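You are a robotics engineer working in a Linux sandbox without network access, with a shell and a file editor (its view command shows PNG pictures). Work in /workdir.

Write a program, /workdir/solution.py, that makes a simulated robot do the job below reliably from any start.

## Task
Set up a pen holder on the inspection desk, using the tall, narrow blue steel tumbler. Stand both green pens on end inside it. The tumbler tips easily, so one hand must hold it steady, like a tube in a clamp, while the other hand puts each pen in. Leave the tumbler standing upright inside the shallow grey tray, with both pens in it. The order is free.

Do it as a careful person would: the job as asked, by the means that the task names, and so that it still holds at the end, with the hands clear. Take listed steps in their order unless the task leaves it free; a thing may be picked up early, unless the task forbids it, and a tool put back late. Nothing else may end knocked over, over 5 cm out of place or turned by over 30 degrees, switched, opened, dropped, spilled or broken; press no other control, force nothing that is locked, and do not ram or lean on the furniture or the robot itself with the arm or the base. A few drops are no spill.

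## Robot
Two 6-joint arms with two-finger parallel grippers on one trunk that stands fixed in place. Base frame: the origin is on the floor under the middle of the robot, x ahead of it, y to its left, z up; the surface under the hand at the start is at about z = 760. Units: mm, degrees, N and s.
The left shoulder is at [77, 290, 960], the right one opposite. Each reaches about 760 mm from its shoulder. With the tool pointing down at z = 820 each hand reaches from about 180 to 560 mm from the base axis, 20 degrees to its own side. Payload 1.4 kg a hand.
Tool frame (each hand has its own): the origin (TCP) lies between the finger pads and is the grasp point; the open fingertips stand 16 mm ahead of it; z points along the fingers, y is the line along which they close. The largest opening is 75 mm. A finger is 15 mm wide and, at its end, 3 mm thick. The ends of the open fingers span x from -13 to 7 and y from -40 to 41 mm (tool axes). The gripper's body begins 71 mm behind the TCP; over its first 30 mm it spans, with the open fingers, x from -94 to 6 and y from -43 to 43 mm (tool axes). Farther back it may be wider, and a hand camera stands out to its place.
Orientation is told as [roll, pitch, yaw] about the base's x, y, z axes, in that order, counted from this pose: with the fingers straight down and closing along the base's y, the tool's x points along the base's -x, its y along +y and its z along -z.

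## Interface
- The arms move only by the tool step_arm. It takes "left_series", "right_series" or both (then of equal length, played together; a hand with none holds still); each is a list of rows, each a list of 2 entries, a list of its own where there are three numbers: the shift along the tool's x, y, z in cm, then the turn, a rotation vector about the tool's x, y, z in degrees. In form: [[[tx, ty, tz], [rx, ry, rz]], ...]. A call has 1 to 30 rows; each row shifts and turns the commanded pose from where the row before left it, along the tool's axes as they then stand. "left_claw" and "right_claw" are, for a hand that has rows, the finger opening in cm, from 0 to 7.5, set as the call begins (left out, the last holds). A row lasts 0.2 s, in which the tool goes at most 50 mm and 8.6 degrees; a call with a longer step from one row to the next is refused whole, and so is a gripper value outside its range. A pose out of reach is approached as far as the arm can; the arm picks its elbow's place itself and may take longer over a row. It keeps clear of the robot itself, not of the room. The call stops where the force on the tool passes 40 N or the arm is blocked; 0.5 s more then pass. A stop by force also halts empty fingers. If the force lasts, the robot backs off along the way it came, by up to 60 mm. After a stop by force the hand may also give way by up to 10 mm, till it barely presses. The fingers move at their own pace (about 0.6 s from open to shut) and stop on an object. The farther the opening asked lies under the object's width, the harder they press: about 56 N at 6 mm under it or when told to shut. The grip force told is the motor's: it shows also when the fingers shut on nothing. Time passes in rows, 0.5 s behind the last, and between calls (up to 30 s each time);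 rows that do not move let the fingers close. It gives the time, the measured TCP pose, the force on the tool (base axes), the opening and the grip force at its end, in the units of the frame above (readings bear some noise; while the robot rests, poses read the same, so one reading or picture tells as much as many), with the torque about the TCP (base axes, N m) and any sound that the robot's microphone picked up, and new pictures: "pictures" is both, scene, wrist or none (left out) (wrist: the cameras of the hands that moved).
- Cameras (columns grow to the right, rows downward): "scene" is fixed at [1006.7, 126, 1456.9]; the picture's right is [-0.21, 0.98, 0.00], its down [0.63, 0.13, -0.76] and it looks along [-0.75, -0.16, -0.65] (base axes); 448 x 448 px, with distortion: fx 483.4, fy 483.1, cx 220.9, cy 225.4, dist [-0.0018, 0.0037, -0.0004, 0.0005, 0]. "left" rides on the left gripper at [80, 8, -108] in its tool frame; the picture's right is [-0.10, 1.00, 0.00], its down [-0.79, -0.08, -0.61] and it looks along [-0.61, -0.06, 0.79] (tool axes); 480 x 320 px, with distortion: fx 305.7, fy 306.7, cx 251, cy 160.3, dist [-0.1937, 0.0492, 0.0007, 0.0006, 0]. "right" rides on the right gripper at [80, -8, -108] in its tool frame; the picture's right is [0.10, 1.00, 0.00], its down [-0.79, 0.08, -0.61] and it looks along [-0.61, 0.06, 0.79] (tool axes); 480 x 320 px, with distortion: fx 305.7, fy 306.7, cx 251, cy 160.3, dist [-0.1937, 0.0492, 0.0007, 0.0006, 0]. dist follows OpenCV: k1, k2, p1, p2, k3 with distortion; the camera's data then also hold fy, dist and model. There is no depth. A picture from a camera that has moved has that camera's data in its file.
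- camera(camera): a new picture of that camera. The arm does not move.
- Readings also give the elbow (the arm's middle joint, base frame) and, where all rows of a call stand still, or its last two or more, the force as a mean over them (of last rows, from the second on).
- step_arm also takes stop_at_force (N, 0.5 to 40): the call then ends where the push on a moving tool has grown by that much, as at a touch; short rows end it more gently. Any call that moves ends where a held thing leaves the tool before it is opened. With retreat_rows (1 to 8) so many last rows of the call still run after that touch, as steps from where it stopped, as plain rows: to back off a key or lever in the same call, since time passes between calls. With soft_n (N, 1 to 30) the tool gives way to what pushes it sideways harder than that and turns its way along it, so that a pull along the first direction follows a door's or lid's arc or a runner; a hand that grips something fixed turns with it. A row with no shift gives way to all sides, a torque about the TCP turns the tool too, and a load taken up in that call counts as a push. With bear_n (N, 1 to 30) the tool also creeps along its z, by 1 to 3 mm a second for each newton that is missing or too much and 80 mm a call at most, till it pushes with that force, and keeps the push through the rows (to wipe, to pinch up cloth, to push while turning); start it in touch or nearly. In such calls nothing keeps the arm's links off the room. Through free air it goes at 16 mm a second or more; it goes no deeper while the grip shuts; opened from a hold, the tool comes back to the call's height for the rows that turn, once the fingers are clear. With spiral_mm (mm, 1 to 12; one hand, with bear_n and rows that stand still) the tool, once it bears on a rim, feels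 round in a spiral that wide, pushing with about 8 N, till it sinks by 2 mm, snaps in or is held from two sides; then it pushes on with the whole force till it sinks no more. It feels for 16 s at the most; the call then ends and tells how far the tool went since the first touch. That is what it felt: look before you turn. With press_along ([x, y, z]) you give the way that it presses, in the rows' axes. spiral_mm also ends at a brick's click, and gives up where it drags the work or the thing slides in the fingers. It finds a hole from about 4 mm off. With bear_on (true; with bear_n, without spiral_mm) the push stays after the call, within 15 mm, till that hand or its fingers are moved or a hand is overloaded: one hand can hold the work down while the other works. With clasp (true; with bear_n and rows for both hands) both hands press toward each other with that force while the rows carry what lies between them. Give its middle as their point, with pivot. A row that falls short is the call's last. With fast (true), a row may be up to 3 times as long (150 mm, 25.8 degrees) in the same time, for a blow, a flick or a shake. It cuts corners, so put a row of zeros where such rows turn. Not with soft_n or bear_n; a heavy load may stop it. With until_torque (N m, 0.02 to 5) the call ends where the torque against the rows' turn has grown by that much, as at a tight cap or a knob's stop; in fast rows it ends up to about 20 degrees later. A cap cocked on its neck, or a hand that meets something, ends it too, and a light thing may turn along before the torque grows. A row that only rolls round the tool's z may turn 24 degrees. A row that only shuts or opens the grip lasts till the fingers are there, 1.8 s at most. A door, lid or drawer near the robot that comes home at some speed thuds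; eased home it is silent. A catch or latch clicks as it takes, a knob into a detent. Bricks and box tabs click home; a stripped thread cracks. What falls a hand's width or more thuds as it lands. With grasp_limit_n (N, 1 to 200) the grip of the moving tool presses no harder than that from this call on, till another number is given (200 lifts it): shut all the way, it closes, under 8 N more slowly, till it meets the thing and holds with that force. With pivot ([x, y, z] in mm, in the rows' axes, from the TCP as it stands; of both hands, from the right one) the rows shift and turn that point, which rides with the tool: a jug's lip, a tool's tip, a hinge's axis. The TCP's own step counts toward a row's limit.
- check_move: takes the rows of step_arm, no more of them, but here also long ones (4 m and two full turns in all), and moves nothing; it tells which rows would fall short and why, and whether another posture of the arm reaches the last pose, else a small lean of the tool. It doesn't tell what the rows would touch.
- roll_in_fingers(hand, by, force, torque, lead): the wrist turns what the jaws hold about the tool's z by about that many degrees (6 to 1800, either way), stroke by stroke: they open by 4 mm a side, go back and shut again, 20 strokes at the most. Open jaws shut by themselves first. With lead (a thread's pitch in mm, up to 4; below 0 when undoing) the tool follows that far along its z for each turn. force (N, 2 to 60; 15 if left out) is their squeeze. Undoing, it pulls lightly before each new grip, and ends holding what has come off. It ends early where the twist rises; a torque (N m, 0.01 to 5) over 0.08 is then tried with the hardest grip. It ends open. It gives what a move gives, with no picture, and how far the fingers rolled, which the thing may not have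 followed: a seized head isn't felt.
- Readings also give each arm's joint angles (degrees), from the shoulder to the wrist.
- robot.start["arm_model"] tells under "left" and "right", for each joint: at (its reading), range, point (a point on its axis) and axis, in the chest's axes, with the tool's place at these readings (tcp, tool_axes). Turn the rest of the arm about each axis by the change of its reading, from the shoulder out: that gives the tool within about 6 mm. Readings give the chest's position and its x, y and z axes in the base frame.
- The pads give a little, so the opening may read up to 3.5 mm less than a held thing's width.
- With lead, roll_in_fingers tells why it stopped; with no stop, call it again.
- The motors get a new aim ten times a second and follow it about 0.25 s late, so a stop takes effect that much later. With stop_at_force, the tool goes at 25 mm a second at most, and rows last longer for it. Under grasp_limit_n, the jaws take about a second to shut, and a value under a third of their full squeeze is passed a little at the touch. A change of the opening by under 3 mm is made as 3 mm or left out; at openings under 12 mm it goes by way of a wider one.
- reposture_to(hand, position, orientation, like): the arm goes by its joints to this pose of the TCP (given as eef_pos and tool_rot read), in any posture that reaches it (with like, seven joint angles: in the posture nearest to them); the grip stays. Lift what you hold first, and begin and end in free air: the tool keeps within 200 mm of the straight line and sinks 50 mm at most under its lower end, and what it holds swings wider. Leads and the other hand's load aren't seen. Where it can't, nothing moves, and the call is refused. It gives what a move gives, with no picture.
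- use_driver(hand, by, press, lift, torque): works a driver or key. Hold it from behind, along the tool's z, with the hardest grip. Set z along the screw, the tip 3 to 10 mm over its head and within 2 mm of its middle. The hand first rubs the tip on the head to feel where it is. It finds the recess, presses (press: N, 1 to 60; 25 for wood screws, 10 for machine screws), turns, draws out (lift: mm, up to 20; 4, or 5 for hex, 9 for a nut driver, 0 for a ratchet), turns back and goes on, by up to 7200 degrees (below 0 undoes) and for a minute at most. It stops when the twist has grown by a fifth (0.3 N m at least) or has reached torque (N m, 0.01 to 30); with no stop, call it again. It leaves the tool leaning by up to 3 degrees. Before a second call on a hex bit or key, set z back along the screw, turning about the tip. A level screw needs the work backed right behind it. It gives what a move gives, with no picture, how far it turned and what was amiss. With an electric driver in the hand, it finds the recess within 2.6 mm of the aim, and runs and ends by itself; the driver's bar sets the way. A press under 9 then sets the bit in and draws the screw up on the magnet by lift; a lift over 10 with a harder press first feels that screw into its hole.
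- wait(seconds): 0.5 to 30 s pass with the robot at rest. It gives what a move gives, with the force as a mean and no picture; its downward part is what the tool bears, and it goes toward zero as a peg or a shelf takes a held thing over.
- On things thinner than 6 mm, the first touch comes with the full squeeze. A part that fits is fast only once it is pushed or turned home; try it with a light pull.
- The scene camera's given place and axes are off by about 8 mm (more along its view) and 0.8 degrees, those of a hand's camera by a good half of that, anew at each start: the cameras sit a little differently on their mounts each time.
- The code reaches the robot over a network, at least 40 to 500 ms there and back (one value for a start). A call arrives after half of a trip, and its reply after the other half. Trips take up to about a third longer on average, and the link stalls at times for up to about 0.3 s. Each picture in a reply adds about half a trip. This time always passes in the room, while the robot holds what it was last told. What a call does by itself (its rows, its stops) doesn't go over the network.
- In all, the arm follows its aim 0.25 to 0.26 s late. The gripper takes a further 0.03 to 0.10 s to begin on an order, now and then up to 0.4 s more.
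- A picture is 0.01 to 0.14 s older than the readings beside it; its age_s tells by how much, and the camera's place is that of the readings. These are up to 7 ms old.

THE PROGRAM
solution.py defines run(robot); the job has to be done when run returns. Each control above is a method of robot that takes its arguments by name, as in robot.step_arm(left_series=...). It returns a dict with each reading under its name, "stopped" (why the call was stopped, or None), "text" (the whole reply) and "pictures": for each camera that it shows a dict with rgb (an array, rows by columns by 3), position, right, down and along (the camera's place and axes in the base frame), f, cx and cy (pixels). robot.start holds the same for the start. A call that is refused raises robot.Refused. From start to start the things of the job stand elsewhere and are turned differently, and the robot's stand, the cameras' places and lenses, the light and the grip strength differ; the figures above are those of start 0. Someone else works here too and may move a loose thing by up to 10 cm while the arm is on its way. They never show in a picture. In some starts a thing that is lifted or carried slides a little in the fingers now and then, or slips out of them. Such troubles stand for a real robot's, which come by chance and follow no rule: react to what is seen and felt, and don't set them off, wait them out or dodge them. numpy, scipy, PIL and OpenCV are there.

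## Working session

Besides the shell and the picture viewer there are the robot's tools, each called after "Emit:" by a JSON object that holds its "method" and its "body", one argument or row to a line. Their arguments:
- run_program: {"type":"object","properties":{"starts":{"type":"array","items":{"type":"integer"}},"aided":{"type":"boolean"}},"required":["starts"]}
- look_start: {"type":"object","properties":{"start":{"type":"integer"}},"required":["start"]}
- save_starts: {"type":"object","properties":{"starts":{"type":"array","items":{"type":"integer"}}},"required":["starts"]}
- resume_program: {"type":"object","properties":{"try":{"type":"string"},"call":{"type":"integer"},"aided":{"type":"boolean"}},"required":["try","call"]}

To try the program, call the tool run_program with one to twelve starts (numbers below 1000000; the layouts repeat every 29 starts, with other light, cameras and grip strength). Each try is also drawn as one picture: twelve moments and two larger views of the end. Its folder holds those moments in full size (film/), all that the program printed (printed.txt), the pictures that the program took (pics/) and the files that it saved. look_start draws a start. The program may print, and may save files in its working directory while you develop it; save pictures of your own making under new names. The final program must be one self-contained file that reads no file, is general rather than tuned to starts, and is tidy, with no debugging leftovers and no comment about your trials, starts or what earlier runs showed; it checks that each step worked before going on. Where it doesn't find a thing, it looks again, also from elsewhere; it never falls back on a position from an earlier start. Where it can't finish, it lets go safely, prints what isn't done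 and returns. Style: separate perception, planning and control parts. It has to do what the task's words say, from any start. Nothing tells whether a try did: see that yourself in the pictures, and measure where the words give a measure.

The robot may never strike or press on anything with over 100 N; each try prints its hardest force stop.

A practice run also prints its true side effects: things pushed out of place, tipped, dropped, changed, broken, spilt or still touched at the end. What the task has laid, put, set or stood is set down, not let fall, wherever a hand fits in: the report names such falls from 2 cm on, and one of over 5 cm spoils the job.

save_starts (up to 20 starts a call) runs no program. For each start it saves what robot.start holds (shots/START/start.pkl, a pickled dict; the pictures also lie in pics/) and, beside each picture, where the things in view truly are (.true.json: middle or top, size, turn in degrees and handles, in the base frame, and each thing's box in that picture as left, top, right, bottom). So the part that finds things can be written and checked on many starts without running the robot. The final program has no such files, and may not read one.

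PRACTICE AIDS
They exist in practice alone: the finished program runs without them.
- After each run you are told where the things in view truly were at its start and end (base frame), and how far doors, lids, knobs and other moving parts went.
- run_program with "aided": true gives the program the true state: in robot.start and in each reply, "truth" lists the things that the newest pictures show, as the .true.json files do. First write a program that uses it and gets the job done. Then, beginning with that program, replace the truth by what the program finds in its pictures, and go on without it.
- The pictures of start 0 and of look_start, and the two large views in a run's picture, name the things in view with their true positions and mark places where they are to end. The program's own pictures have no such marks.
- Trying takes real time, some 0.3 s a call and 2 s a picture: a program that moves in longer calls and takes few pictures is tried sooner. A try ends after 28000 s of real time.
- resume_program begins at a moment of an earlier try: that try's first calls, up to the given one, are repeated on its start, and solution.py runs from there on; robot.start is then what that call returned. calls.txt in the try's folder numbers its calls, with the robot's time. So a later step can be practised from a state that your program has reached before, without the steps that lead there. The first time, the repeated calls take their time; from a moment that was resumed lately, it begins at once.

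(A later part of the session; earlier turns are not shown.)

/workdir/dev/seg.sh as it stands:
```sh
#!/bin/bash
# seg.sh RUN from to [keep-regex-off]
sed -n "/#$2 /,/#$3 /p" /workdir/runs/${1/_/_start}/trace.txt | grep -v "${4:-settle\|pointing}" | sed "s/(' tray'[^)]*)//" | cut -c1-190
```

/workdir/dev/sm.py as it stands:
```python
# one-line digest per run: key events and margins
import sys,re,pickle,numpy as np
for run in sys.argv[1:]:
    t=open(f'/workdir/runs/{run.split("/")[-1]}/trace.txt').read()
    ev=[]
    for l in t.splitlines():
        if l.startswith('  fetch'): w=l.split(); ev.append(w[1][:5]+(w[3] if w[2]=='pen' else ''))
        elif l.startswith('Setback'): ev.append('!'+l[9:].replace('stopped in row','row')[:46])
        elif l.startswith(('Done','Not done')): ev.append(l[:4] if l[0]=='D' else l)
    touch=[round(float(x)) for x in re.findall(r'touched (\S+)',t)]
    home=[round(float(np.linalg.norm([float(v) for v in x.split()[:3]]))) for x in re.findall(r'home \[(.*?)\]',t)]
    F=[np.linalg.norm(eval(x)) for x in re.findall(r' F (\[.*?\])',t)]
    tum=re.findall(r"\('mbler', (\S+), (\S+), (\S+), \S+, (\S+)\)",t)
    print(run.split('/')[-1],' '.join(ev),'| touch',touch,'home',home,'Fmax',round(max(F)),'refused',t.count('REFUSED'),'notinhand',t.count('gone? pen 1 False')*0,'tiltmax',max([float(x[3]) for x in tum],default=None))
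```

```bash
cd /workdir; python3 dev/sm.py runs/020_start111 | head -60; grep -n "camera" runs/020_start111/trace.txt | sed "s/(' tray'[^)]*)//" | cut -c1-170
```

```text
020_start111 relay1 !the pen has been moved. relay1 pick1 relay2 pick2 Done | touch [-4, -3, 0, -4, -2, -2, 0] home [1, 1] Fmax 9 refused 3 notinhand 0 tiltmax 2.0
19:    #1 camera scene ('mbler', 400, 14, 850, -18, 0) ('pen', 397, -275, 765, -36, 0) ('pen', 486, -112, 765, -157, 0) 
27:    #4 camera left ('mbler', 400, 14, 850, -18, 0) ('pen', 397, -275, 765, -36, 0) ('pen', 486, -112, 765, -157, 0) 
33:    #5 camera scene ('mbler', 400, 14, 850, -18, 0) ('pen', 397, -275, 765, -36, 0) ('pen', 486, -112, 765, -157, 0) 
41:    #7 camera left ('mbler', 400, 14, 850, -18, 0) ('pen', 397, -275, 765, -36, 0) ('pen', 486, -112, 765, -157, 0) 
48:    #9 camera left ('mbler', 400, 14, 850, -18, 0) ('pen', 397, -275, 765, -36, 0) ('pen', 486, -112, 765, -157, 0) 
57:    #13 camera left ('mbler', 400, 14, 850, -18, 0) ('pen', 397, -275, 765, -36, 0) ('pen', 486, -112, 765, -157, 0) 
64:    #16 camera left ('mbler', 400, 14, 850, -18, 0) ('pen', 397, -275, 765, -36, 0) ('pen', 486, -112, 765, -157, 0) 
71:    #19 camera left ('mbler', 400, 14, 850, -18, 0) ('pen', 397, -275, 765, -36, 0) ('pen', 486, -112, 765, -157, 0) 
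75:    #22 camera scene ('mbler', 401, 14, 850, -17, 0) ('pen', 397, -275, 765, -36, 0) ('pen', 486, -112, 765, -157, 0) 
87:    #25 camera right ('mbler', 401, 14, 850, -18, 0) ('pen', 439, -243, 765, -38, 18) ('pen', 486, -112, 765, -157, 0) 
98:    #28 camera scene ('mbler', 401, 14, 850, -18, 0) ('pen', 439, -243, 765, -38, 18) ('pen', 486, -112, 765, -157, 0) 
105:    #29 camera scene ('mbler', 401, 14, 850, -18, 0) ('pen', 439, -243, 765, -38, 18) ('pen', 486, -112, 765, -157, 0) 
115:    #31 camera right ('mbler', 401, 13, 850, -18, 0) ('pen', 439, -243, 765, -38, 18) ('pen', 486, -112, 765, -157, 0) 
125:    #34 camera right ('mbler', 401, 13, 850, -18, 0) ('pen', 439, -243, 765, -38, 18) ('pen', 486, -112, 765, -157, 0) 
136:    #38 camera right ('mbler', 401, 13, 850, -18, 0) ('pen', 439, -243, 765, -38, 18) ('pen', 486, -112, 765, -157, 0) 
153:    #48 camera scene ('mbler', 402, 13, 850, -18, 0) ('pen', 479, -355, 765, -79, 18) ('pen', 486, -112, 765, -157, 0) 
166:    #52 camera right ('mbler', 402, 13, 850, -18, 0) ('pen', 479, -355, 765, -79, 18) ('pen', 486, -112, 765, -157, 0) 
174:    #54 camera right ('mbler', 402, 13, 850, -18, 0) ('pen', 479, -355, 765, -79, 18) ('pen', 486, -112, 765, -157, 0) 
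189:    #60 camera right ('mbler', 402, 13, 850, -18, 0) ('pen', 479, -355, 765, -79, 18) ('pen', 486, -112, 765, -157, 0) 
198:    #65 camera right ('mbler', 402, 13, 850, -18, 0) ('pen', 385, -88, 925, 91, 89) ('pen', 486, -112, 765, -157, 0) 
201:    #66 camera scene ('mbler', 402, 13, 850, -18, 0) ('pen', 385, -88, 925, 91, 89) ('pen', 486, -112, 765, -157, 0) 
213:    #71 camera right ('mbler', 402, 13, 850, -18, 0) ('pen', 400, 2, 1029, 86, 87) ('pen', 486, -112, 765, -157, 0) 
216:    #72 camera scene ('mbler', 402, 13, 850, -18, 0) ('pen', 400, 2, 1029, 86, 87) ('pen', 486, -112, 765, -157, 0) 
223:    #74 camera right ('mbler', 402, 13, 850, -18, 0) ('pen', 399, 6, 985, 81, 87) ('pen', 486, -112, 765, -157, 0) 
226:    #75 camera scene ('mbler', 402, 13, 850, -18, 0) ('pen', 399, 6, 985, 81, 87) ('pen', 486, -112, 765, -157, 0) 
233:    #77 camera right ('mbler', 402, 13, 850, -18, 0) ('pen', 400, 8, 920, -108, 92) ('pen', 486, -112, 765, -157, 0) 
240:    #80 camera right ('mbler', 402, 13, 850, -18, 0) ('pen', 403, 9, 903, -106, 97) ('pen', 486, -112, 765, -157, 0) 
253:    #86 camera right ('mbler', 402, 12, 850, -17, 0) ('pen', 403, 19, 836, -90, 95) ('pen', 486, -112, 765, -157, 0) 
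254:    #87 camera scene ('mbler', 402, 12, 850, -17, 0) ('pen', 486, -112, 765, -157, 0) 
264:    #90 camera right ('mbler', 402, 12, 850, -17, 0) ('pen', 486, -112, 765, -157, 0) 
271:    #92 camera right ('mbler', 402, 12, 850, -17, 0) ('pen', 486, -112, 765, -157, 0) 
281:    #96 camera right ('mbler', 402, 12, 850, -17, 0) ('pen', 486, -112, 765, -157, 0) 
299:    #107 camera scene ('mbler', 402, 12, 850, -17, 0) ('pen', 477, -202, 766, 100, 54) 
309:    #110 camera right ('mbler', 402, 12, 850, -17, 0) ('pen', 477, -202, 766, 100, 54) 
316:    #112 camera right ('mbler', 402, 12, 850, -17, 0) ('pen', 477, -202, 766, 100, 54) 
330:    #118 camera right ('mbler', 402, 12, 850, -17, 0) ('pen', 477, -202, 766, 100, 54) 
338:    #123 camera right ('mbler', 402, 12, 850, -17, 0) ('pen', 379, -85, 907, 71, 90) 
341:    #124 camera scene ('mbler', 402, 12, 850, -17, 0) ('pen', 379, -85, 907, 57, 90) 
349:    #127 camera right ('mbler', 402, 12, 850, -17, 0) ('pen', 395, 0, 1027, 84, 96) 
353:    #128 camera scene ('mbler', 402, 12, 850, -17, 0) ('pen', 395, 0, 1027, 84, 96) 
361:    #131 camera right ('mbler', 402, 12, 850, -17, 0) ('pen', 385, -21, 1020, 92, 96) 
365:    #132 camera scene ('mbler', 402, 12, 850, -17, 0) ('pen', 385, -21, 1020, 92, 96) 
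373:    #135 camera right ('mbler', 402, 12, 850, -17, 0) ('pen', 380, -40, 1038, 94, 96) 
376:    #136 camera scene ('mbler', 402, 12, 850, -17, 0) ('pen', 380, -40, 1039, 93, 96) 
382:    #138 camera right ('mbler', 402, 12, 850, -17, 0) ('pen', 381, -38, 990, 93, 97) 
385:    #139 camera scene ('mbler', 402, 12, 850, -17, 0) ('pen', 382, -38, 990, 92, 97) 
394:    #142 camera right ('mbler', 402, 12, 850, -17, 0) ('pen', 384, -30, 912, -131, 87) 
401:    #145 camera right ('mbler', 402, 12, 850, -17, 0) ('pen', 386, -28, 901, -113, 80) 
420:    #153 camera right ('mbler', 405, 14, 850, -17, 0) ('pen', 143, -520, 5, -106, 0) 
422:    #155 camera scene ('mbler', 404, 14, 850, -17, 0) 
433:    #159 camera scene ('mbler', 403, 14, 865, -17, 1) 
442:    #162 camera scene ('mbler', 422, 75, 871, -5, 1) 
449:    #164 camera scene ('mbler', 442, 134, 870, 7, 0) 
456:    #166 camera scene ('mbler', 464, 194, 871, 18, 0) 
465:    #169 camera scene ('mbler', 464, 196, 908, 18, 0) 
474:    #172 camera scene ('mbler', 488, 255, 910, 30, 1) 
483:    #175 camera scene ('mbler', 510, 318, 908, 41, 2) 
490:    #177 camera scene ('mbler', 520, 354, 906, 48, 2) 
499:    #180 camera scene ('mbler', 522, 358, 867, 48, 2) 
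508:    #186 camera scene ('mbler', 529, 359, 858, 50, 0) 
```

View /workdir/runs/020_start111/film.png

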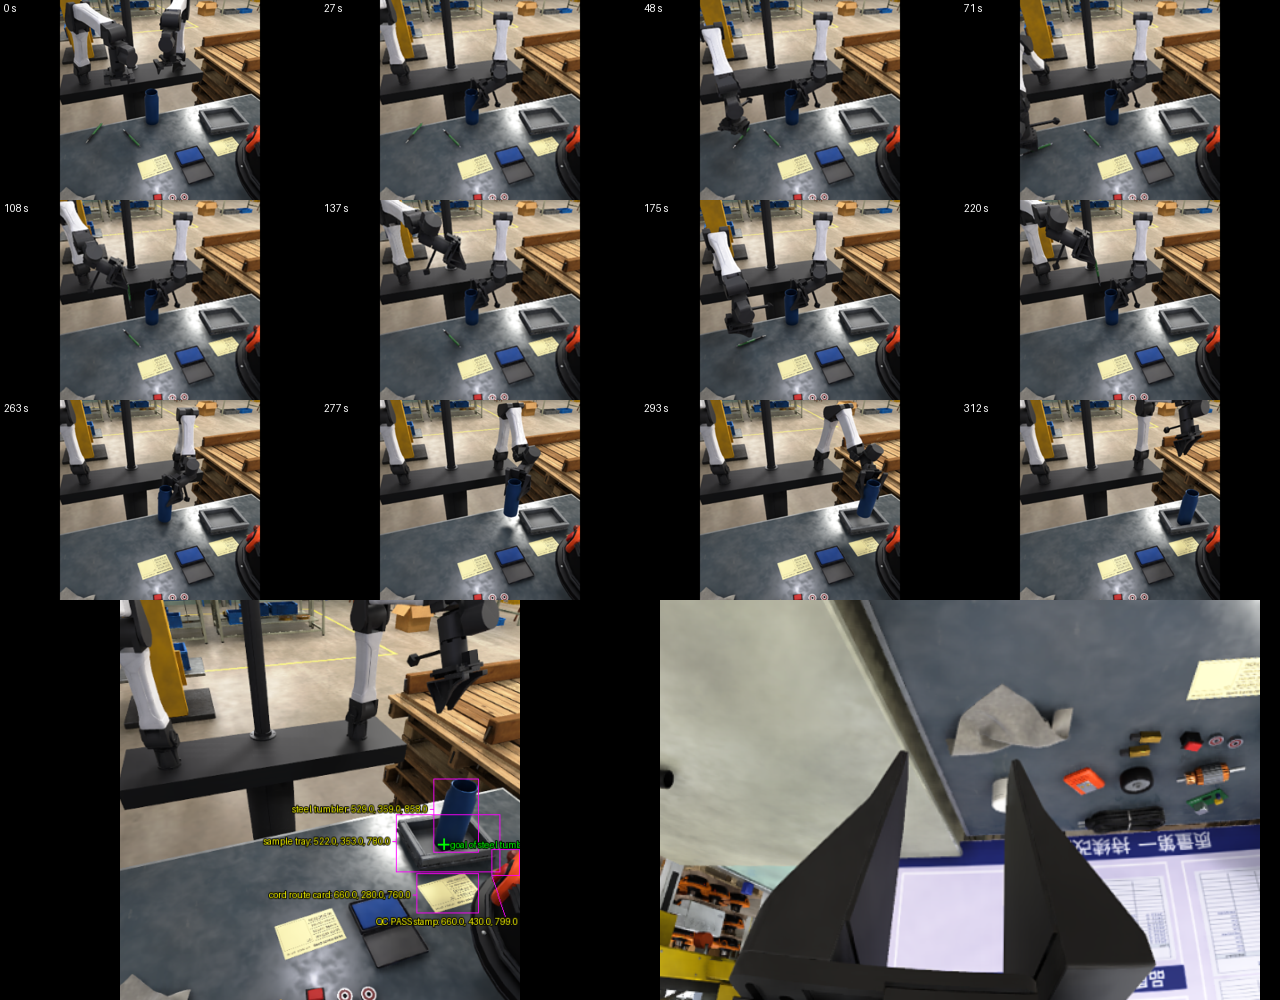

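```bash
cd /workdir; export OMP_NUM_THREADS=1 OPENBLAS_NUM_THREADS=1; dev/seg.sh 020_111 121 156 pointing; python3 dev/rp.py 020_start111 3 1 123 127 131 135 138 142 128 132 139 tumbler pen
```

```text
    #121 r n6  t 198.0 [480.9, -261.7, 804.9] F [1.0, -0.2, -1.5] w 10.1 35.3 
    #122 r n30  t 204.8 [377.1, -90.7, 975.6] F [4.7, -0.3, 0.9] w 10.1 35.7 
    #123 camera right ('mbler', 402, 12, 850, -17, 0) ('pen', 379, -85, 907, 71, 90) 
      fuse pen 2 share 0.95/21 surprise 6 
      in hand right [ 1.5 -1.1 -0.4  0.5 -0.2 -0.7] [380.6 -83.7 918. ] [   1.    -1.5 -100. ]
    #124 camera scene ('mbler', 402, 12, 850, -17, 0) ('pen', 379, -85, 907, 57, 90) 
      fuse tumbler share 1.00/86 surprise 3 
      fuse pen 2 share 1.00/23 surprise 5 
      in hand scene [ 3.4 -1.2 -1.1  0.5 -2.4 -0.8] [381.7 -86.6 914.7] [  2.7   2.  -99.9]
    #125 r n8  t 208.6 [369.5, -83.9, 1090.2] F [-1.7, 1.9, -2.7] w 10.1 35.9 
      settle [22.9 75.3  1.2 -0.2  0.4 -0.5]
    #126 r n8  t 211.0 [390.7, -11.1, 1095.1] F [-6.8, -2.4, -5.0] w 10.1 35.8 
      settle [ 0.7  2.4 -1.5 -0.1  0.1 -0.2]
    #127 camera right ('mbler', 402, 12, 850, -17, 0) ('pen', 395, 0, 1027, 84, 96) 
      fuse pen 2 share 0.88/28 surprise 30 REFUSED
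      fuse pen 2 share 0.88/28 surprise 11 
      in hand right [-9.5 -2.5 14.9  0.8 -5.9 -1.1] [ 403.5   18.6 1037.5] [  6.   18.4 -98.1]
    #128 camera scene ('mbler', 402, 12, 850, -17, 0) ('pen', 395, 0, 1027, 84, 96) 
      fuse tumbler share 1.00/85 surprise 4 
      in hand scene [-9.5 -2.5 14.9  0.8 -5.9 -1.1] [ 403.4   18.6 1037.5] [  6.   18.4 -98.1]
      settle [ -6.7 -21.2  -5.   -0.1   0.6   0. ]
    #129 r n4  t 213.6 [386.1, -29.3, 1090.2] F [3.5, 1.9, 2.7] w 10.1 36.3 
      settle [-1.8 -3.  -0.6  0.1 -0.1  0.3]
    #130 r n3  t 215.7 [384.0, -33.6, 1088.5] F [4.8, 2.8, 2.6] w 10.1 36.1 
      settle [ 0.3  1.3  1.   0.  -0.  -0.2]
    #131 camera right ('mbler', 402, 12, 850, -17, 0) ('pen', 385, -21, 1020, 92, 96) 
      fuse pen 2 share 0.94/29 surprise 23 REFUSED
      fuse pen 2 share 0.94/29 surprise 7 
      in hand right [-4.7 -2.9 36.7  0.9 -8.2 -1.3] [ 400.2   13.  1016.9] [  6.2  21.9 -97.4]
    #132 camera scene ('mbler', 402, 12, 850, -17, 0) ('pen', 385, -21, 1020, 92, 96) 
      fuse tumbler share 1.00/86 surprise 3 
      in hand scene [-4.7 -2.9 36.7  0.9 -8.2 -1.3] [ 400.1   13.  1016.9] [  6.2  21.9 -97.4]
      settle [ -4.6 -18.4  16.3   0.1   0.2  -0.1]
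    #133 r n4  t 218.3 [380.1, -51.2, 1100.4] F [-2.4, 0.1, -4.5] w 10.1 36.2 
      settle [-0.4 -0.8  4.   0.1 -0.3  0.2]
    #134 r n3  t 219.6 [378.9, -53.0, 1106.4] F [-1.7, 0.5, -3.0] w 10.1 35.6 
      settle [ 0.8  1.  -2.1  0.1  0.   0. ]
    #135 camera right ('mbler', 402, 12, 850, -17, 0) ('pen', 380, -40, 1038, 94, 96) 
      fuse pen 2 share 0.90/28 surprise 2 
      in hand right [-7.2 -2.9 41.9  1.  -5.7 -1.5] [ 395.9   -1.7 1034.8] [  5.2  17.7 -98.3]
    #136 camera scene ('mbler', 402, 12, 850, -17, 0) ('pen', 380, -40, 1039, 93, 96) 
      fuse tumbler share 1.00/86 surprise 3 
      in hand scene [-7.2 -2.9 41.9  1.  -5.7 -1.5] [ 395.8   -1.7 1034.8] [  5.2  17.7 -98.3]
      settle [  1.8   4.  -50.2   0.1   0.2   0. ]
    #137 r n8  t 222.9 [379.6, -50.4, 1058.5] F [6.4, -0.1, 3.5] w 10.1 36.2 
      settle [ 0.9  1.3 -2.3 -0.3  0.3 -0.1]
    #138 camera right ('mbler', 402, 12, 850, -17, 0) ('pen', 381, -38, 990, 93, 97) 
      fuse pen 2 share 0.90/26 surprise 2 
      in hand right [-7.2 -2.9 43.2  0.9 -8.  -1.3] [397.2   3.3 986.8] [  6.1  22.2 -97.3]
    #139 camera scene ('mbler', 402, 12, 850, -17, 0) ('pen', 382, -38, 990, 92, 97) 
      fuse tumbler share 1.00/87 surprise 3 
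      in hand scene [-7.2 -2.9 43.2  0.9 -8.  -1.3] [397.2   3.3 986.8] [  6.1  22.2 -97.3]
      settle [  6.4  22.9 -76.7 -10.    2.8  -0.1]
    #140 r n9  t 227.0 [385.5, -29.8, 986.0] F [1.4, -0.6, -0.6] w 9.8 36.1 
      settle [ 1.   2.9 -3.7 -0.4  0.7  0. ]
      settle [ 1.   2.9 -3.7 -0.4  0.7  0. ]
    #141 r n3  t 228.4 [385.4, -28.8, 980.9] F [-2.7, -1.1, -1.2] w 9.8 36.2 
      settle [ 1.2  1.9  1.3  0.1 -0.2  0.1]
    #142 camera right ('mbler', 402, 12, 850, -17, 0) ('pen', 384, -30, 912, -131, 87) 
      settle [  3.2   9.5 -10.5  -6.7   1.6   0.1]
    #143 r n5  t 230.4 [388.0, -19.2, 969.1] F [-1.5, -1.4, -0.6] w 9.8 36.7 
      settle [ 1.1  0.4  1.3 -0.1 -0.4  0. ]
      settle [ 1.1  0.4  1.3 -0.1 -0.4  0. ]
    #144 r n3  t 232.0 [388.9, -18.9, 969.5] F [-4.0, -3.1, -1.6] w 9.8 37.0 
      settle [ 0.2  0.1  0.9  0.3 -0.   0.1]
    #145 camera right ('mbler', 402, 12, 850, -17, 0) ('pen', 386, -28, 901, -113, 80) 
      settle [ 0.2  0.1 -9.1  0.3 -0.   0.1]
    #146 r n4  t 234.0 [390.8, -20.2, 963.7] F [-1.2, -0.1, 1.2] w 9.8 36.5 
      settle [-1.7  1.4 -3.2  0.3  0.3  0.2]
      settle [-1.7  1.4 -3.2  0.3  0.3  0.2]
    #147 r n3  t 235.4 [389.5, -19.9, 960.9] F [-0.1, -0.4, 2.5] w 9.8 36.3 
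      settle [-0.4  1.1 -0.5  0.2  0.   0. ]
      settle [ -0.4   1.1 -20.5   0.2   0.    0. ]
    #148 r n6  t 237.8 [387.6, -19.0, 937.8] F [-2.8, -3.2, 0.3] w 9.4 40.6 
      settle [ 1.4  0.2  2.7 -0.4 -0.5 -0.1]
      settle [ 1.4  0.2  2.7 -0.4 -0.5 -0.1]
    #149 r n3  t 239.1 [387.6, -19.0, 937.8] F [-1.7, -2.6, 1.7] w 9.1 40.6 
      settle [ 1.4  0.2  2.7 -0.2 -0.4 -0.1]
      settle [ 1.4  0.2  2.7 -0.2 -0.4 -0.1]
    #150 r n3  t 240.8 [388.5, -18.9, 940.7] F [0.5, 0.6, -0.8] w 9.1 40.5 
      settle [ 0.6  0.1 -0.2  0.5 -0.1 -0.1]
      home [ 0.6  0.1 -0.2  0.5 -0.1 -0.1]
    #151 r n4 {'right_claw': 1.8} t 242.7 [388.8, -19.0, 940.8] F [-0.27, -0.61, -0.05] w 18.2 0.1 {'heard': 'thud'}
    #152 r n12  t 245.8 [386.0, -44.2, 1108.4] F [-1.8, 0.7, -2.3] w 18.2 0.1 {'heard': 'thud'}
    #153 camera right ('mbler', 405, 14, 850, -17, 0) ('pen', 143, -520, 5, -106, 0) 
    #154 r n19 {'right_claw': 3.6} t 250.8 [370.5, -380.7, 1091.5] F [-2.1, 1.1, -3.7] w 36.2 0.0 
    #155 camera scene ('mbler', 404, 14, 850, -17, 0) 
      fuse tumbler share 1.00/82 surprise 11 
      fuse tray share 0.75/48 surprise 0 
      carried [401.8  11.1 759.6] 0.0 grasp [  3.5   2.6 114.8]
      settle [ 0.   0.  18.4 -0.   0.  -0. ]
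    #156 l n6  t 253.2 [400.1, 13.3, 869.2] F [-0.1, 0.2, -5.2] w 67.0 57.3 
123 tumbler share 0.86/25 merit -1.00 [ 5.4  3.3 12.2 -0.4 -1.  -0. ]
123 pen 2 share 1.00/22 merit 0.30 [-0.9 -7.4 -1.3  0.5 -2.3  0.2]
127 pen 2 share 1.00/29 merit 0.27 [ 4.7 12.2  2.5  0.5 -1.2 -0.1]
131 pen 2 share 0.81/26 merit 0.11 [ 1.8  6.9  1.1 -0.2 -0.6 -0.1]
135 pen 2 share 0.93/27 merit 0.23 [ 1.1  3.6 -0.3 -0.6 -0.  -0.2]
138 pen 2 share 0.93/28 merit 0.23 [ 0.1 -0.   0.5  0.8  0.2  0. ]
142 tumbler share 0.86/24 merit -1.00 [ 8.5 17.   8.3  3.6 -1.5  0. ]
142 pen 2 share 0.86/24 merit 0.16 [-2.9 -7.8  9.7 -1.5  4.5  0.2]
128 tumbler share 1.00/85 merit 32.30 [-2.8 -0.2 -4.6 -0.4 -2.1 -0. ]
132 tumbler share 1.00/86 merit 32.68 [-1.8 -0.6 -3.9 -0.6 -2.2 -0. ]
139 tumbler share 1.00/87 merit 33.06 [-2.9 -0.1 -4.6 -0.5 -2.2 -0. ]
139 pen 2 share 0.31/11 merit -1.00 [ 5.9  4.8 -5.9 -1.8  0.1 -0.1]
```

View /workdir/pics/m1.png

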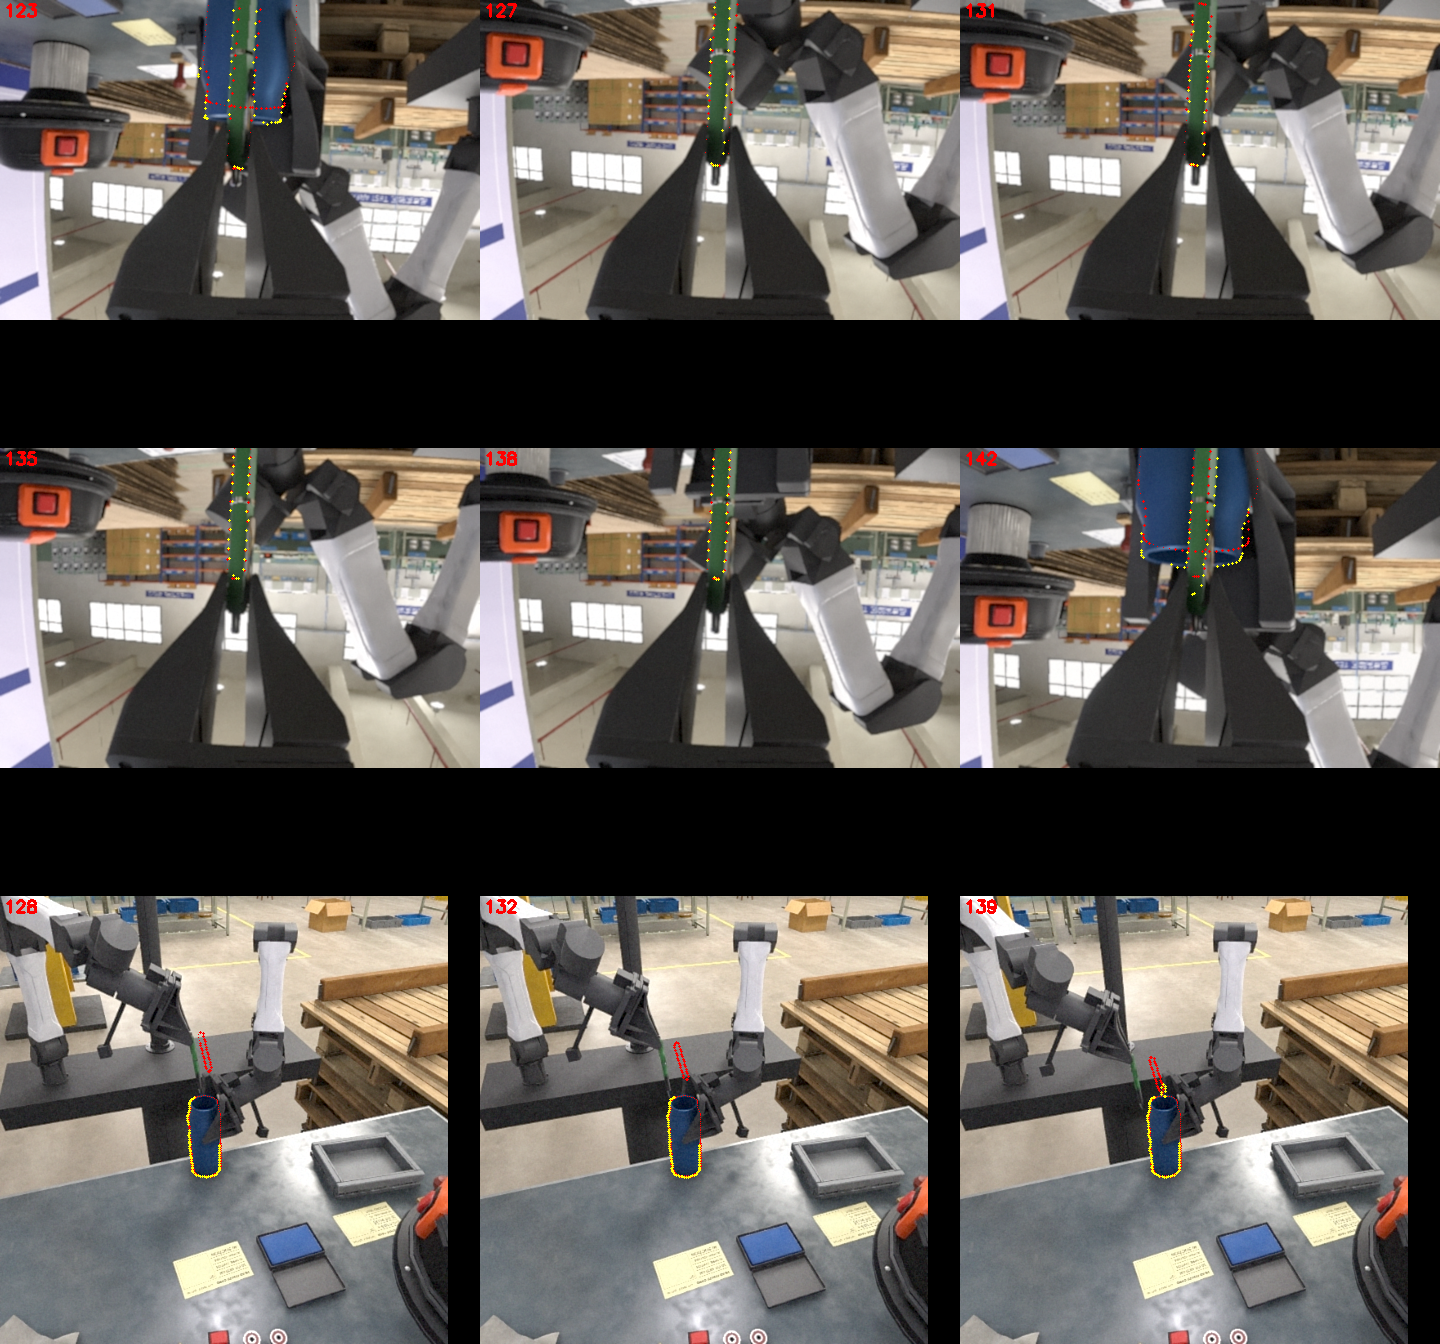

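```bash
cd /workdir; export OMP_NUM_THREADS=1 OPENBLAS_NUM_THREADS=1; python3 dev/sm.py runs/020_*; dev/seg.sh 020_110 128 175 'pointing\|settle'; cat dev/h2.py
```

```text
020_start100 relay2 pick2 relay1 pick1 Done | touch [4, 5, 7, 0, 2, 6, 5, -4] home [2, 1] Fmax 12 refused 1 notinhand 0 tiltmax 3.0
020_start106 relay1 pick1 relay2 pick2 Done | touch [-5, -6, -1, -3, -2, -2, 0] home [1, 4] Fmax 8 refused 0 notinhand 0 tiltmax 1.0
020_start107 relay1 pick1 move relay2 pick2 Done | touch [-2, -3, -1, -1, 1, 2, 1, -2, -2] home [1, 2] Fmax 8 refused 0 notinhand 0 tiltmax 2.0
020_start108 pick1 relay2 pick2 Done | touch [-4, -1, -1, 0, 0, -2] home [1, 2] Fmax 13 refused 3 notinhand 0 tiltmax 3.0
020_start109 relay1 pick1 relay2 pick2 !the tray was not found. !the tray was not found. Done | touch [3, 4, 4, 5, 5, 2, -3] home [6, 1] Fmax 7 refused 0 notinhand 0 tiltmax 2.0
020_start110 relay1 pick1 relay2 pick2 !the pen has missed the mouth. pick2 Done | touch [0, 0, 0, 0, 1, -2, -1, 0, -1] home [2, 1] Fmax 11 refused 5 notinhand 0 tiltmax 1.0
020_start111 relay1 !the pen has been moved. relay1 pick1 relay2 pick2 Done | touch [-4, -3, 0, -4, -2, -2, 0] home [1, 1] Fmax 9 refused 3 notinhand 0 tiltmax 2.0
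020_start112 relay2 pick2 relay1 !the pen has been moved. relay1 pick1 Done | touch [-5, -2, -3, 0, -3, 3, 4] home [1, 4] Fmax 9 refused 2 notinhand 0 tiltmax 1.0
    #128 r n30  t 193.2 [441.2, -52.4, 973.0] F [4.3, 0.4, 0.4] w 9.0 40.8 
    #129 r n1  t 194.0 [441.2, -52.4, 972.9] F [4.93, 0.66, 0.02] w 9.0 40.9 
    #130 camera right ('mbler', 455, 53, 850, 5, 0) ('pen', 443, -37, 916, 79, 95) 
      fuse pen 2 share 0.93/27 surprise 2 
      in hand right [-1.1 -0.4  1.7 -0.  -0.7  0.1] [448.7 -44.4 919.4] [   0.5   -1.3 -100. ]
    #131 camera scene ('mbler', 455, 53, 850, 5, 0) ('pen', 443, -37, 916, 79, 95) 
      fuse tumbler share 0.97/64 surprise 2 
      fuse pen 2 share 1.00/21 surprise 4 
      in hand scene [-0.8 -0.4  1.5  0.  -4.6 -0. ] [449.3 -43.6 920.6] [  3.5   5.8 -99.8]
    #132 r n8  t 196.9 [434.7, -50.1, 1082.4] F [-1.0, 0.3, -2.8] w 9.0 40.9 
    #133 r n8  t 199.1 [445.2, 21.2, 1087.2] F [-4.5, -3.1, -2.3] w 9.0 40.4 
    #134 r n3  t 200.3 [451.9, 27.4, 1084.2] F [-4.1, -2.2, -1.1] w 9.0 41.0 
    #135 r n3  t 201.5 [451.6, 26.8, 1078.4] F [3.4, 0.9, 1.5] w 9.0 40.7 
    #136 camera right ('mbler', 455, 53, 850, 5, 0) ('pen', 452, 48, 1023, 87, 100) 
      fuse pen 2 share 0.86/25 surprise 5 
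      in hand right [ -2.9  -0.3   3.3  -0.1 -10.    0.1] [ 459.2   45.  1027.9] [  2.9  24.7 -96.9]
    #137 camera scene ('mbler', 455, 53, 850, 5, 0) ('pen', 452, 48, 1023, 87, 100) 
      fuse tumbler share 1.00/77 surprise 1 
      fuse pen 2 share 1.00/23 surprise 5 
      in hand scene [-1.2 -0.3  2.5 -0.1 -9.8  0.1] [ 458.5   43.5 1024.8] [  2.   24.  -97.1]
    #138 r n3  t 203.3 [448.2, 19.6, 1082.3] F [4.2, 2.5, 2.1] w 9.0 40.5 
    #139 r n3  t 204.5 [448.5, 15.9, 1084.8] F [1.1, 1.4, -0.9] w 9.0 41.8 
    #140 camera right ('mbler', 455, 53, 850, 5, 0) ('pen', 449, 40, 1030, 82, 100) 
      fuse pen 2 share 0.87/26 surprise 3 
      in hand right [ -2.2  -0.1   2.6  -0.1 -13.2   0.1] [ 456.5   35.1 1031.7] [  4.5  30.6 -95.1]
    #141 camera scene ('mbler', 455, 53, 850, 5, 0) ('pen', 449, 40, 1030, 82, 100) 
      fuse tumbler share 1.00/76 surprise 1 
      fuse pen 2 share 1.00/23 surprise 2 
      in hand scene [ -1.8  -0.1   1.7  -0.1 -11.1   0.2] [ 455.4   33.4 1031.3] [  3.3  27.  -96.2]
    #142 r n7  t 207.2 [445.1, 17.5, 1039.7] F [4.4, 1.7, 1.2] w 9.0 42.1 
    #143 camera right ('mbler', 455, 53, 850, 5, 0) ('pen', 448, 39, 985, 78, 100) 
      fuse pen 2 share 0.93/27 surprise 92 REFUSED
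      fuse pen 2 share 0.93/27 surprise 16 
      in hand right [-25.2  -1.2  15.9  -0.9 -43.4   0.6] [ 459.1   67.9 1005.5] [ 10.8  73.8 -66.6]
    #144 camera scene ('mbler', 455, 53, 850, 5, 0) ('pen', 448, 39, 985, 78, 100) 
      fuse tumbler share 0.99/75 surprise 1 
      in hand scene [-25.2  -1.2  15.9  -0.9 -43.4   0.6] [ 459.1   67.8 1005.4] [ 10.8  73.8 -66.6]
Setback: the pen has missed the mouth.
    #145 r n2  t 208.8 [445.1, 17.5, 1039.7] F [4.35, 1.18, 1.21] w 9.0 40.8 
    #146 r n5  t 210.3 [446.4, 15.6, 1092.5] F [-4.0, -1.3, -3.0] w 9.0 41.0 
    #147 r n8  t 212.5 [450.0, 18.9, 1173.2] F [-5.8, -1.7, -5.5] w 9.0 40.6 
    #148 camera scene ('mbler', 455, 53, 850, 5, 0) ('pen', 453, 42, 1119, 74, 100) 
      fuse tumbler share 1.00/77 surprise 1 
      gone? tray False 1.4
    #149 r n30  t 219.9 [459.9, -277.7, 853.8] F [-3.9, 1.0, 1.8] w 9.0 41.2 
    #150 r n3  t 221.1 [451.7, -290.8, 841.5] F [0.2, -0.1, 2.0] w 9.0 40.8 
    #151 r n5  t 222.7 [449.9, -289.4, 800.6] F [0.9, -0.2, 1.4] w 9.0 41.2 
    #152 r n3  t 223.9 [448.9, -286.1, 789.5] F [-4.3, 1.4, 3.4] w 9.0 41.2 
    #153 r n7 {'bear_n': 2} t 225.9 [448.9, -285.2, 782.7] F [-3.27, 0.38, 4.15] w 9.0 40.6 
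    #154 r n7 {'bear_n': 2} t 227.9 [449.1, -285.0, 776.1] F [-3.22, 0.13, 4.44] w 9.0 41.3 
    #155 r n7 {'bear_n': 2} t 229.9 [449.2, -285.0, 775.9] F [-4.05, 0.12, 6.08] w 9.0 41.3 
      touched -0.9884426407047613
    #156 r n4 {'right_claw': 3.6} t 231.9 [451.2, -285.1, 777.2] F [0.84, -0.62, -0.05] w 35.8 0.1 
    #157 r n7  t 233.9 [445.1, -281.9, 821.0] F [0.2, -1.2, -3.0] w 35.8 0.1 
    #158 camera scene ('mbler', 455, 53, 850, 5, 0) ('pen', 468, -232, 764, 79, 54) 
      fuse tumbler share 1.00/77 surprise 1 
      gone? tray False 1.4
      gone? pen 2 False 10.2
  fetch pick pen 2 -6.0427451290528955 {'pen 2': (array([ 456.7, -255. ,  765. ]), 79)}
    #159 r n3 {'right_claw': 3.6} t 235.7 [450.9, -286.3, 832.6] F [2.7, -0.2, -1.5] w 35.8 0.1 
    #160 camera right ('mbler', 455, 53, 850, 5, 0) ('pen', 468, -232, 764, 79, 54) 
      fuse pen 2 share 1.00/36 surprise 3 
      offset 55.0 [-1.4  4.7  1.3 -0.7  0.4  0.1]
    #161 r n5  t 237.6 [455.9, -287.4, 804.9] F [-1.9, 0.3, 2.0] w 35.8 0.0 
    #162 r n3  t 238.8 [454.7, -286.5, 794.9] F [-6.1, 1.5, 2.0] w 35.8 0.1 
    #163 camera right ('mbler', 455, 53, 850, 5, 0) ('pen', 468, -232, 764, 79, 54) 
      fuse pen 2 share 1.00/36 surprise 3 
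      offset 20 [-1.7  1.2 -1.   0.3 -0.1 -0.4]
    #164 r n3  t 240.2 [458.0, -287.0, 786.2] F [-0.9, -0.2, 1.1] w 35.8 0.0 
    #165 r n3  t 241.4 [456.8, -284.4, 785.1] F [-0.6, 0.0, 1.0] w 35.8 0.1 
    #166 r n7 {'bear_n': 3} t 243.4 [457.2, -284.3, 776.5] F [-3.11, 0.33, 4.23] w 35.8 0.7 
    #167 r n7 {'bear_n': 3} t 245.4 [457.2, -284.5, 776.1] F [-3.77, -0.9, 6.69] w 35.8 0.2 
      touched 0.10669481415732207
    #168 camera right ('mbler', 455, 53, 850, 5, 0) ('pen', 468, -232, 764, 79, 54) 
      fuse pen 2 share 1.00/36 surprise 2 
      offset 0 [ 0.5 -0.7  0.5 -0.1 -1.2 -0.1]
    #169 r n7 {'bear_n': 2, 'grasp_limit_n': 22, 'right_claw': 0.0} t 249.3 [457.3, -282.8, 776.1] F [-2.07, -1.32, 5.92] w 11.2 22.8 
    #170 r n2 {'grasp_limit_n': 45.0, 'right_claw': 0.0} t 250.3 [457.4, -282.8, 776.1] F [-3.03, -0.91, 6.06] w 10.9 38.3 
    #171 r n6  t 252.1 [452.1, -279.5, 810.5] F [0.9, 0.1, -2.1] w 10.9 38.2 
    #172 r n30  t 258.8 [461.3, -75.4, 952.6] F [6.1, -0.1, -1.2] w 10.6 37.0 
    #173 r n4  t 260.2 [459.7, -52.5, 968.6] F [1.3, 0.0, -1.1] w 10.2 35.1 
    #174 camera right ('mbler', 455, 53, 850, 5, 0) ('pen', 460, -41, 913, -41, 90) 
      fuse pen 2 share 0.93/26 surprise 3 
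      in hand right [-2.8 -0.9  0.7  0.2 -1.  -0.2] [461.8 -46.5 913.5] [  -0.6   -1.1 -100. ]
    #175 camera scene ('mbler', 455, 53, 850, 5, 0) ('pen', 460, -41, 913, -40, 90) 
# per held-pen episode: true pivot / estimated pivot at each view
import sys,glob,os
a=sys.argv[1:];sys.argv=['x']
exec(open('/workdir/dev/rp.py').read().split("if __name__")[0])
def true_pen(L,i,P):
    tr=[t for t in L[i][2].get('truth',[]) if t['name']=='pen' and t['centre'][2]>800]
    if not tr: return None
    t=min(tr,key=lambda t:norm(np.array(t['centre'])-position(P@shift(20.5))))
    if norm(np.array(t['centre'])-position(P@shift(20.5)))>45: return None
    y,k=np.radians([t['yaw'],t['tilt']])
    return np.array(t['centre']),np.array([np.cos(y)*abs(np.cos(k)),np.sin(y)*abs(np.cos(k)),-np.sin(k)])
if __name__=='__main__':
  for run in sorted(os.path.basename(p) for g in a for p in glob.glob('/workdir/runs/'+g)):
    try: L,S=load(run)
    except Exception as e: continue
    txt=open(f'/workdir/runs/{run}/trace.txt').read();out=[];last=-9
    cam=np.round(L[0][2]['pictures']['scene']['position'],-1).astype(int).tolist()
    for m in re.finditer(r'#(\d+) camera (\w+).*\n((?:      .*\n)*)',txt) if (re:=__import__('re')) else []:
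        g=re.search(r'in hand \w+ \[(.*?)\]',m[3])
        if not g: continue
        i=int(m[1]);st=S[(i,m[2])];n=next(k for k in st['carriers'] if k in PENS)
        b=Belief({h:Arm(h,L[0][2]['chest position']) for h in HANDS})
        for k in('mean','cov','anchors','carriers','read_joints'): setattr(b,k,st[k])
        t=true_pen(L,i,b.pose(n));d=None if t is None else b.tool('right')[:3,:3].T@t[1]
        seen=any('REFUSED' not in l for l in re.findall('fuse pen.*',m[3]))
        if i-last>14: out.append('\n     @%d'%i)
        last=i
        out.append(f"{m[2][0] if seen else '-'}{float(g[1].split()[4]):.0f}/"+('?' if d is None else f"{np.degrees(np.arctan2(d[0],d[2]))-57:.0f}"))
    print(run,cam,*out)
```

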